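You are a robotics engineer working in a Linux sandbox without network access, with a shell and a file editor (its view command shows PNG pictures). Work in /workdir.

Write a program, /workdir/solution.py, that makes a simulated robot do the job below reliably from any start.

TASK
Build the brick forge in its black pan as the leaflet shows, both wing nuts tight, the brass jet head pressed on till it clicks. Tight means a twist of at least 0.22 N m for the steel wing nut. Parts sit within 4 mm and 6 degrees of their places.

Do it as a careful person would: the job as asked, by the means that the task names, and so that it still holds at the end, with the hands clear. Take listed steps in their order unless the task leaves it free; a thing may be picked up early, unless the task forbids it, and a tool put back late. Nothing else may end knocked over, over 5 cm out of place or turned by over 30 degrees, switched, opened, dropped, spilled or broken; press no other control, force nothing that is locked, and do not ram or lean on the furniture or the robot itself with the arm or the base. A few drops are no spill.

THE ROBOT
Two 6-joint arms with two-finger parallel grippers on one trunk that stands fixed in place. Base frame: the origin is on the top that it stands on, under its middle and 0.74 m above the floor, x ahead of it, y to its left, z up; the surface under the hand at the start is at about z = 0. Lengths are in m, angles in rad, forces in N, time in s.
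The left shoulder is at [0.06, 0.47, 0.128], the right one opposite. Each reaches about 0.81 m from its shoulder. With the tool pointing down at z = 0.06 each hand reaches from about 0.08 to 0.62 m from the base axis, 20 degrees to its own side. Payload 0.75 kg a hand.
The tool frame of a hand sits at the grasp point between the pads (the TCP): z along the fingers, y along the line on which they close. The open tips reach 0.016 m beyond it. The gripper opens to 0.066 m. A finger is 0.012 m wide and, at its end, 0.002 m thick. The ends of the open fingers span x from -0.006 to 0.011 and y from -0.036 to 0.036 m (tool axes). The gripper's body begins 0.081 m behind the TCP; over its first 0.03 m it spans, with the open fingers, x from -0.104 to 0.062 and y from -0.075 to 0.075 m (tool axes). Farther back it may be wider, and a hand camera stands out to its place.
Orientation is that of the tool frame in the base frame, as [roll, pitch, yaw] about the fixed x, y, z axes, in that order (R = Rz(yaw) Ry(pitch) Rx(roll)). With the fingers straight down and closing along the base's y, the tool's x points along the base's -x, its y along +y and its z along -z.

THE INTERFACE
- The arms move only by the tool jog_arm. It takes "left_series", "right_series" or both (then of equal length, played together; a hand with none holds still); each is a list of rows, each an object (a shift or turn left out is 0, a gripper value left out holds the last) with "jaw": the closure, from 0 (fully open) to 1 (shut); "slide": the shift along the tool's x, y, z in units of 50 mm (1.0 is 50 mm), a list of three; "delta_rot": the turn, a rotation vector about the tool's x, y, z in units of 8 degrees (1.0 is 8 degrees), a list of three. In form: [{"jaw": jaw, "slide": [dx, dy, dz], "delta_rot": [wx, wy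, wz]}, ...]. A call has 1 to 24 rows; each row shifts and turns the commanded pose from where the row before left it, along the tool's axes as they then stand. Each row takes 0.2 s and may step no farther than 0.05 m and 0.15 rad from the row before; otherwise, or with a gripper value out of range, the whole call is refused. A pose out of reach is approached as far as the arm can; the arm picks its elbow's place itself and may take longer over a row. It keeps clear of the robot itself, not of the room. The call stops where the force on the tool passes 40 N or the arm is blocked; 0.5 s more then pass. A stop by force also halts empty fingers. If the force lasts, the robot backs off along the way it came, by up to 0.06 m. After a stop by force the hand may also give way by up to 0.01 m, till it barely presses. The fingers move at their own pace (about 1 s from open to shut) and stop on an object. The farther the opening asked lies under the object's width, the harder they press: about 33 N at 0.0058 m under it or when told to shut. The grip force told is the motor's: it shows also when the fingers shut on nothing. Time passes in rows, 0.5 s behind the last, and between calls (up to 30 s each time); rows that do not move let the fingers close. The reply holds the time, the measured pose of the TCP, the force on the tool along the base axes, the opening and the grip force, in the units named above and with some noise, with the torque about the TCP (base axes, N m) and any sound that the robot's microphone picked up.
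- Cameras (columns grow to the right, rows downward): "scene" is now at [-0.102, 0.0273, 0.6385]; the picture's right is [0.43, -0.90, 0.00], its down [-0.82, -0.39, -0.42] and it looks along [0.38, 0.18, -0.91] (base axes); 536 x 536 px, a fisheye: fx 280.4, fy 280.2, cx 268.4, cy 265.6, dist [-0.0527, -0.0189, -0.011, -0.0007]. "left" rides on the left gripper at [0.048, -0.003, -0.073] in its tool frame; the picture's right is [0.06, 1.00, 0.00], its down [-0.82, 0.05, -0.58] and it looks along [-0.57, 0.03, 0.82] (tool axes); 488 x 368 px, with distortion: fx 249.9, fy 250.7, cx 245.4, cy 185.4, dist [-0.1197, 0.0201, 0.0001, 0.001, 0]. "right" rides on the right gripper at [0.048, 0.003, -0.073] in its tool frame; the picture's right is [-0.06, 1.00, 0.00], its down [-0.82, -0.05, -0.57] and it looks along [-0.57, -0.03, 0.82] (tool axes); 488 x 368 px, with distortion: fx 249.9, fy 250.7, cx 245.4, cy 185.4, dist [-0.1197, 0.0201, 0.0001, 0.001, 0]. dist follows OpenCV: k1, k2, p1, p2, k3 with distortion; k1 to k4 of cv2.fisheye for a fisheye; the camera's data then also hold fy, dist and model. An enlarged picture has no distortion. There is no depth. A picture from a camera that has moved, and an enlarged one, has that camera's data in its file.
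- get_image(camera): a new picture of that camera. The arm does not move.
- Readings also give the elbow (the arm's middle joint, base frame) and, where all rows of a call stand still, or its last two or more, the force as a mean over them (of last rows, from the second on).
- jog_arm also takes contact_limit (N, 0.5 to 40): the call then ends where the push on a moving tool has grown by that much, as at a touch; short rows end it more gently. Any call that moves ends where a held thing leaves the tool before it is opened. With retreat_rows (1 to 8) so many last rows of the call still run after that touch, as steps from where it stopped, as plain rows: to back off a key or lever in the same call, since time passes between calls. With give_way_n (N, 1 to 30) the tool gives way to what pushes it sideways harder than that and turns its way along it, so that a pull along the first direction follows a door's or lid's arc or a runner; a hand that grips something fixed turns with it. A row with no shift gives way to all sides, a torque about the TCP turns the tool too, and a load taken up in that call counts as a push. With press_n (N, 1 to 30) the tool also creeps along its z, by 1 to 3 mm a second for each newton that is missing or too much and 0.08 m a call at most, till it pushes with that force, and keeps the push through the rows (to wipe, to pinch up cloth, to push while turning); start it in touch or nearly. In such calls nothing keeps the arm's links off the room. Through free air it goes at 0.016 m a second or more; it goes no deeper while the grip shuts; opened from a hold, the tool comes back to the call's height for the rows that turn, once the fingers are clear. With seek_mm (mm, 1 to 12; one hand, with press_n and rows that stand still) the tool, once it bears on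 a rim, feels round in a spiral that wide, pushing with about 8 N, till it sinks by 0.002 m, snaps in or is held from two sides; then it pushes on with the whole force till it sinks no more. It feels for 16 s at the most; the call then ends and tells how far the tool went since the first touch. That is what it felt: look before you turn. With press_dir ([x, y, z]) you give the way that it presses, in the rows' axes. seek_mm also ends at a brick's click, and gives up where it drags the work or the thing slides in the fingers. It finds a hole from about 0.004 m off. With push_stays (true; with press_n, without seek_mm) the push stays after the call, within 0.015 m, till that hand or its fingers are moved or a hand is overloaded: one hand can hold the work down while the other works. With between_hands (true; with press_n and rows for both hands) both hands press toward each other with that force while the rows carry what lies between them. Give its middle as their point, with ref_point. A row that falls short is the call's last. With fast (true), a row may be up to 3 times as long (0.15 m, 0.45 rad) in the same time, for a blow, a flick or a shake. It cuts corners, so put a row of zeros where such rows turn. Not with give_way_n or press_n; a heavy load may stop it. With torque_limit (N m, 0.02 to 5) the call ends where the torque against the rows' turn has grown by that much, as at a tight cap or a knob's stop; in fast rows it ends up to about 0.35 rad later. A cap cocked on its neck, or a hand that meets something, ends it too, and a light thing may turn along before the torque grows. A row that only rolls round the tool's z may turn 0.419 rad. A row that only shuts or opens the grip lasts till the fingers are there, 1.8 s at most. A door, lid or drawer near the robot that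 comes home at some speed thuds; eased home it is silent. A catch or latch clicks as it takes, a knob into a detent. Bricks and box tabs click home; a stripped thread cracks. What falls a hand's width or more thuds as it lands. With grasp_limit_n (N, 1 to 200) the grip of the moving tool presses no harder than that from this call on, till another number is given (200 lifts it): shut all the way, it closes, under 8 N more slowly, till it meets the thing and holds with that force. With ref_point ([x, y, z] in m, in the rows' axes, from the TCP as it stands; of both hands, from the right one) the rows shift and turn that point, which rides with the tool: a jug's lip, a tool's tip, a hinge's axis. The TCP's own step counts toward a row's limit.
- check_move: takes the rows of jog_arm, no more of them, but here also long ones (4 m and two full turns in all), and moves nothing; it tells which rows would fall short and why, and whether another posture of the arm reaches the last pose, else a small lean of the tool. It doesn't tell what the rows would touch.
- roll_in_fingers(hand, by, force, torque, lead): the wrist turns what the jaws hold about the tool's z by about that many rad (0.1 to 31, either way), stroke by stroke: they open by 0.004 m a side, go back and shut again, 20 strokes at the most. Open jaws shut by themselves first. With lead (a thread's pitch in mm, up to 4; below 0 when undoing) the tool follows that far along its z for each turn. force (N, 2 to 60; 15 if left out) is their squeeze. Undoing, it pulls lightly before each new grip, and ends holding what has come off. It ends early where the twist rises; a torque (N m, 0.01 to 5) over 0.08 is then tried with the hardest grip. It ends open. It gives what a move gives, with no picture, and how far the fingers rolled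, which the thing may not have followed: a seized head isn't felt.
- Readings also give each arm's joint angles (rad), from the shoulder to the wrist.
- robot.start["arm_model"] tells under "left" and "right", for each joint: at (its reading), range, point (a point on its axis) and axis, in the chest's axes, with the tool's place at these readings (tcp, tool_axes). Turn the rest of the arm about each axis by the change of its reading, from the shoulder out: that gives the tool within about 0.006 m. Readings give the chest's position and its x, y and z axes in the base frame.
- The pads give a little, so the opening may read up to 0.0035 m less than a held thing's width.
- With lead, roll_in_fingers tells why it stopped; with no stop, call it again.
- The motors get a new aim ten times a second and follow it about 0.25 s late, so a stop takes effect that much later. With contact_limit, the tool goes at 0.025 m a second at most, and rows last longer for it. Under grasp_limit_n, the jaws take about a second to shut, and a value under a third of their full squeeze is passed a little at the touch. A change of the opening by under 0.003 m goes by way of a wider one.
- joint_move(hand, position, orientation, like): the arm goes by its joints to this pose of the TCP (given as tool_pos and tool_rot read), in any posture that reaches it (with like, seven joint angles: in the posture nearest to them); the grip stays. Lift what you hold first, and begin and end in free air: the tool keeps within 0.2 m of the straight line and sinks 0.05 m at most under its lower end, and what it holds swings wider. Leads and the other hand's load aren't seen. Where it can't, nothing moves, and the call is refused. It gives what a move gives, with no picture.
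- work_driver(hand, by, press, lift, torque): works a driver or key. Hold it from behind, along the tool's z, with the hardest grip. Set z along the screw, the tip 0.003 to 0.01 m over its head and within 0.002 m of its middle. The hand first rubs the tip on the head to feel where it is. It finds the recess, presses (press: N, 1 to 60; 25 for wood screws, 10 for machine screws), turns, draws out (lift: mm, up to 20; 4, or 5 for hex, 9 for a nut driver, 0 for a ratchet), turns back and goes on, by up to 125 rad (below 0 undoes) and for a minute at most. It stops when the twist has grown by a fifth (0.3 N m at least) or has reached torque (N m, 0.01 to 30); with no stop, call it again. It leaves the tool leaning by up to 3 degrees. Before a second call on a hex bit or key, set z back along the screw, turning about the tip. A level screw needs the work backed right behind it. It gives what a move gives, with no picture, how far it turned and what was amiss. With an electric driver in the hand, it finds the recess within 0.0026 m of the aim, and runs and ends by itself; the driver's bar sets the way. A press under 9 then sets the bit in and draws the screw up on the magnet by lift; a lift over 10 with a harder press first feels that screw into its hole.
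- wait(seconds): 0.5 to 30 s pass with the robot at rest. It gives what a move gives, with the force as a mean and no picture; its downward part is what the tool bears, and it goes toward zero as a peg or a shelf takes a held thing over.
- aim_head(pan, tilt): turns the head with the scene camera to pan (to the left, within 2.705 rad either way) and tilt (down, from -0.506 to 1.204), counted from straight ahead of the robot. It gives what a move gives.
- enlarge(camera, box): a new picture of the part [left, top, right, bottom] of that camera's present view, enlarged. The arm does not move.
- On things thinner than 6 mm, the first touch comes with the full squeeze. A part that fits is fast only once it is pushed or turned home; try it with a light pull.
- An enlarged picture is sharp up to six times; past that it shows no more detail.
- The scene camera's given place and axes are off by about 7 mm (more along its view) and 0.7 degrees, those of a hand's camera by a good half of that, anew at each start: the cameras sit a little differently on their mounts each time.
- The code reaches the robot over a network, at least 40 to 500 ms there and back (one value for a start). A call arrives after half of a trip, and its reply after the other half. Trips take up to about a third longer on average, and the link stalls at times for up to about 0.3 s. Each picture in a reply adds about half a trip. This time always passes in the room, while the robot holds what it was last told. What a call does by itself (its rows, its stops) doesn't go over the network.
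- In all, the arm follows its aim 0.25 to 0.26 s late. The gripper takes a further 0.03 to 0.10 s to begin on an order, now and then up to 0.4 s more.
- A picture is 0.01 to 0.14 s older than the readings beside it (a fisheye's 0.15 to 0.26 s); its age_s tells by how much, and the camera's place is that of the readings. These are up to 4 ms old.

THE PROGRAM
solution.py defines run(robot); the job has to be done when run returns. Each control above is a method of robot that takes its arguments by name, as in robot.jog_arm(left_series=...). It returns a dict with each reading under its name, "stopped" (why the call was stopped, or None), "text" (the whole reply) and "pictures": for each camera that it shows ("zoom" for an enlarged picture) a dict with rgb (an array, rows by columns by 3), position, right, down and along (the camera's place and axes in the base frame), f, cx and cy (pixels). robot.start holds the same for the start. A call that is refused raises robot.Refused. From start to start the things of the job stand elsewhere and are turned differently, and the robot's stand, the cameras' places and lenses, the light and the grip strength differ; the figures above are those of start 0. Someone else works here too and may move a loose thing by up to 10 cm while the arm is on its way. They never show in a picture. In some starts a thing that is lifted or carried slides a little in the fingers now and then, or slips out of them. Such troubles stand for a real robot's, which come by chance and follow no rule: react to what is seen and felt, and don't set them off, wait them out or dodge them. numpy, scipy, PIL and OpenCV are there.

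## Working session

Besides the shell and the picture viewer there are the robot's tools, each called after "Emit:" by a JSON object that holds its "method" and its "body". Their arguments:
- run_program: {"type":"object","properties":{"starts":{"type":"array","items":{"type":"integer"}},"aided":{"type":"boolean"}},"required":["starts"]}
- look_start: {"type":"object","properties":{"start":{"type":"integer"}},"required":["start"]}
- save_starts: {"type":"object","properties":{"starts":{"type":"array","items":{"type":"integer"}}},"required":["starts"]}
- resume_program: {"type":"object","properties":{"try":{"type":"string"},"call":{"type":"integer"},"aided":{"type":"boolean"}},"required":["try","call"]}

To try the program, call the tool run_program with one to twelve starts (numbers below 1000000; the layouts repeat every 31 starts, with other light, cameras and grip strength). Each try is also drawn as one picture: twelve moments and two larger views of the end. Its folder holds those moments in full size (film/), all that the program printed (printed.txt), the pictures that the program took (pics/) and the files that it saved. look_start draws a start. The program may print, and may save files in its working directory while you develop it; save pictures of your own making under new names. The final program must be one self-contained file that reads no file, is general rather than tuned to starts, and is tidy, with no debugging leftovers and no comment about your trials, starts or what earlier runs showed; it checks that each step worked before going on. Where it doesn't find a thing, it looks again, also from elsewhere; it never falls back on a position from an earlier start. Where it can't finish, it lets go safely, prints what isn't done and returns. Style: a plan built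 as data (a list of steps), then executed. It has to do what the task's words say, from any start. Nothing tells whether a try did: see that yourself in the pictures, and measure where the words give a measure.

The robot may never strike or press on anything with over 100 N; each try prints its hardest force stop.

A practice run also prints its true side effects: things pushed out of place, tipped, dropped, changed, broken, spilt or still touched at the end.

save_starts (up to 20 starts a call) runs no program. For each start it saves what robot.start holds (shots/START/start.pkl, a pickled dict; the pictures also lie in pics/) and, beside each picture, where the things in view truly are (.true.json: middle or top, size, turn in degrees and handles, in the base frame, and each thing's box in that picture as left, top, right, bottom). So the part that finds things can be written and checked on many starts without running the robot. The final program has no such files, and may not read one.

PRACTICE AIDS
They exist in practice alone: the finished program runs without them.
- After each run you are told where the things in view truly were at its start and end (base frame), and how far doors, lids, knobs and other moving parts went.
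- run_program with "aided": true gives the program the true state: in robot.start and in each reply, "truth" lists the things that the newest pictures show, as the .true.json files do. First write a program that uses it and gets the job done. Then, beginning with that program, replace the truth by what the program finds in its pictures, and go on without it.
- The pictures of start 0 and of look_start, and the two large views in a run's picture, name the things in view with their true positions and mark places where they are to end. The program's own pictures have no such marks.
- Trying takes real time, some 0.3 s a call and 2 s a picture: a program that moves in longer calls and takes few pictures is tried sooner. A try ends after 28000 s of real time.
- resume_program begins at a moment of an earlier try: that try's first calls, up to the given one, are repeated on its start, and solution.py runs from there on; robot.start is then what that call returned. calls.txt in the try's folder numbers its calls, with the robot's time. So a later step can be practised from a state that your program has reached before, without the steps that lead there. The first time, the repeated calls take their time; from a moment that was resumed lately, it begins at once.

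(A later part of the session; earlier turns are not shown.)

View /tmp/a.png

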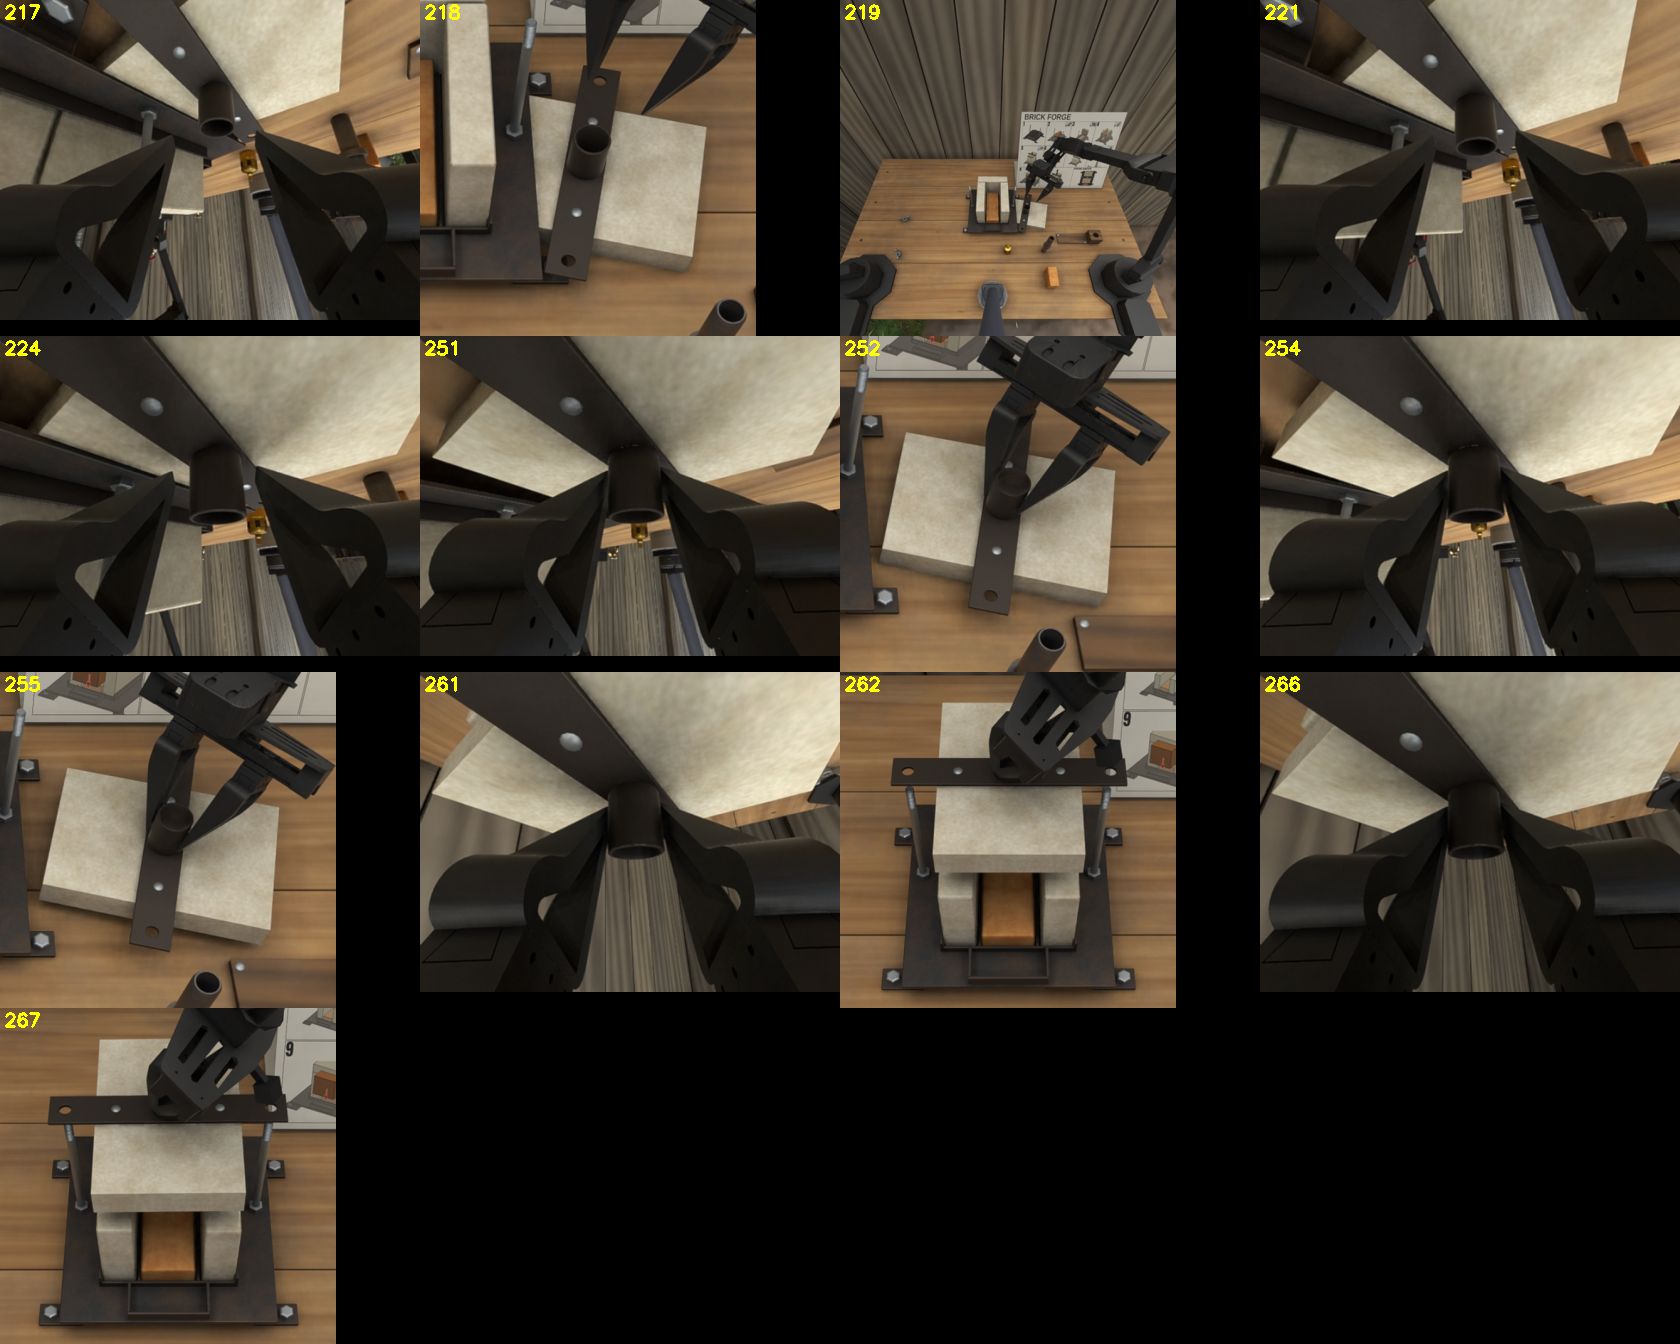

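View /workdir/runs/060_start350/film.png

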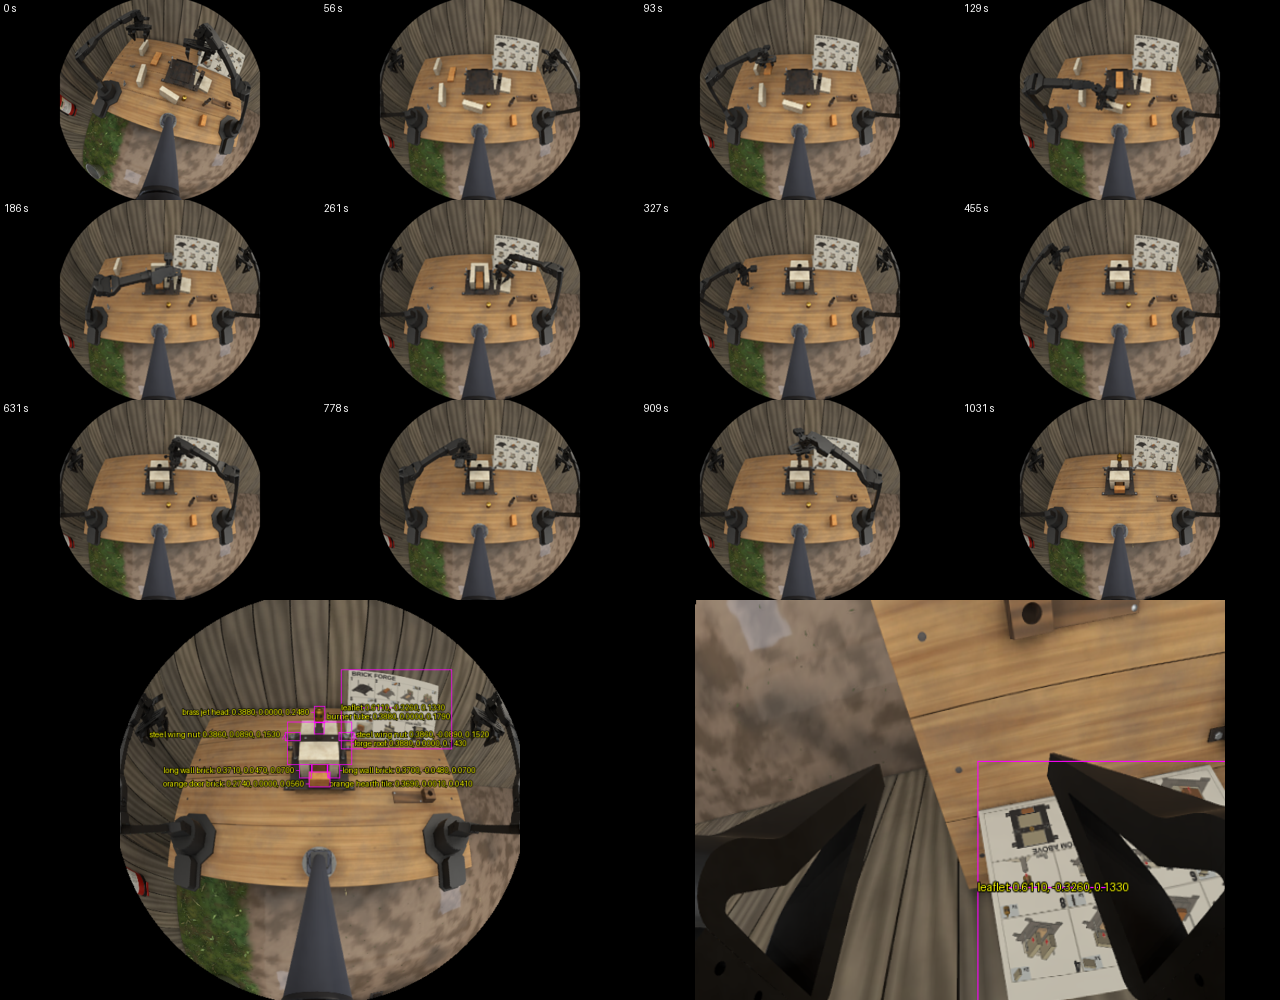

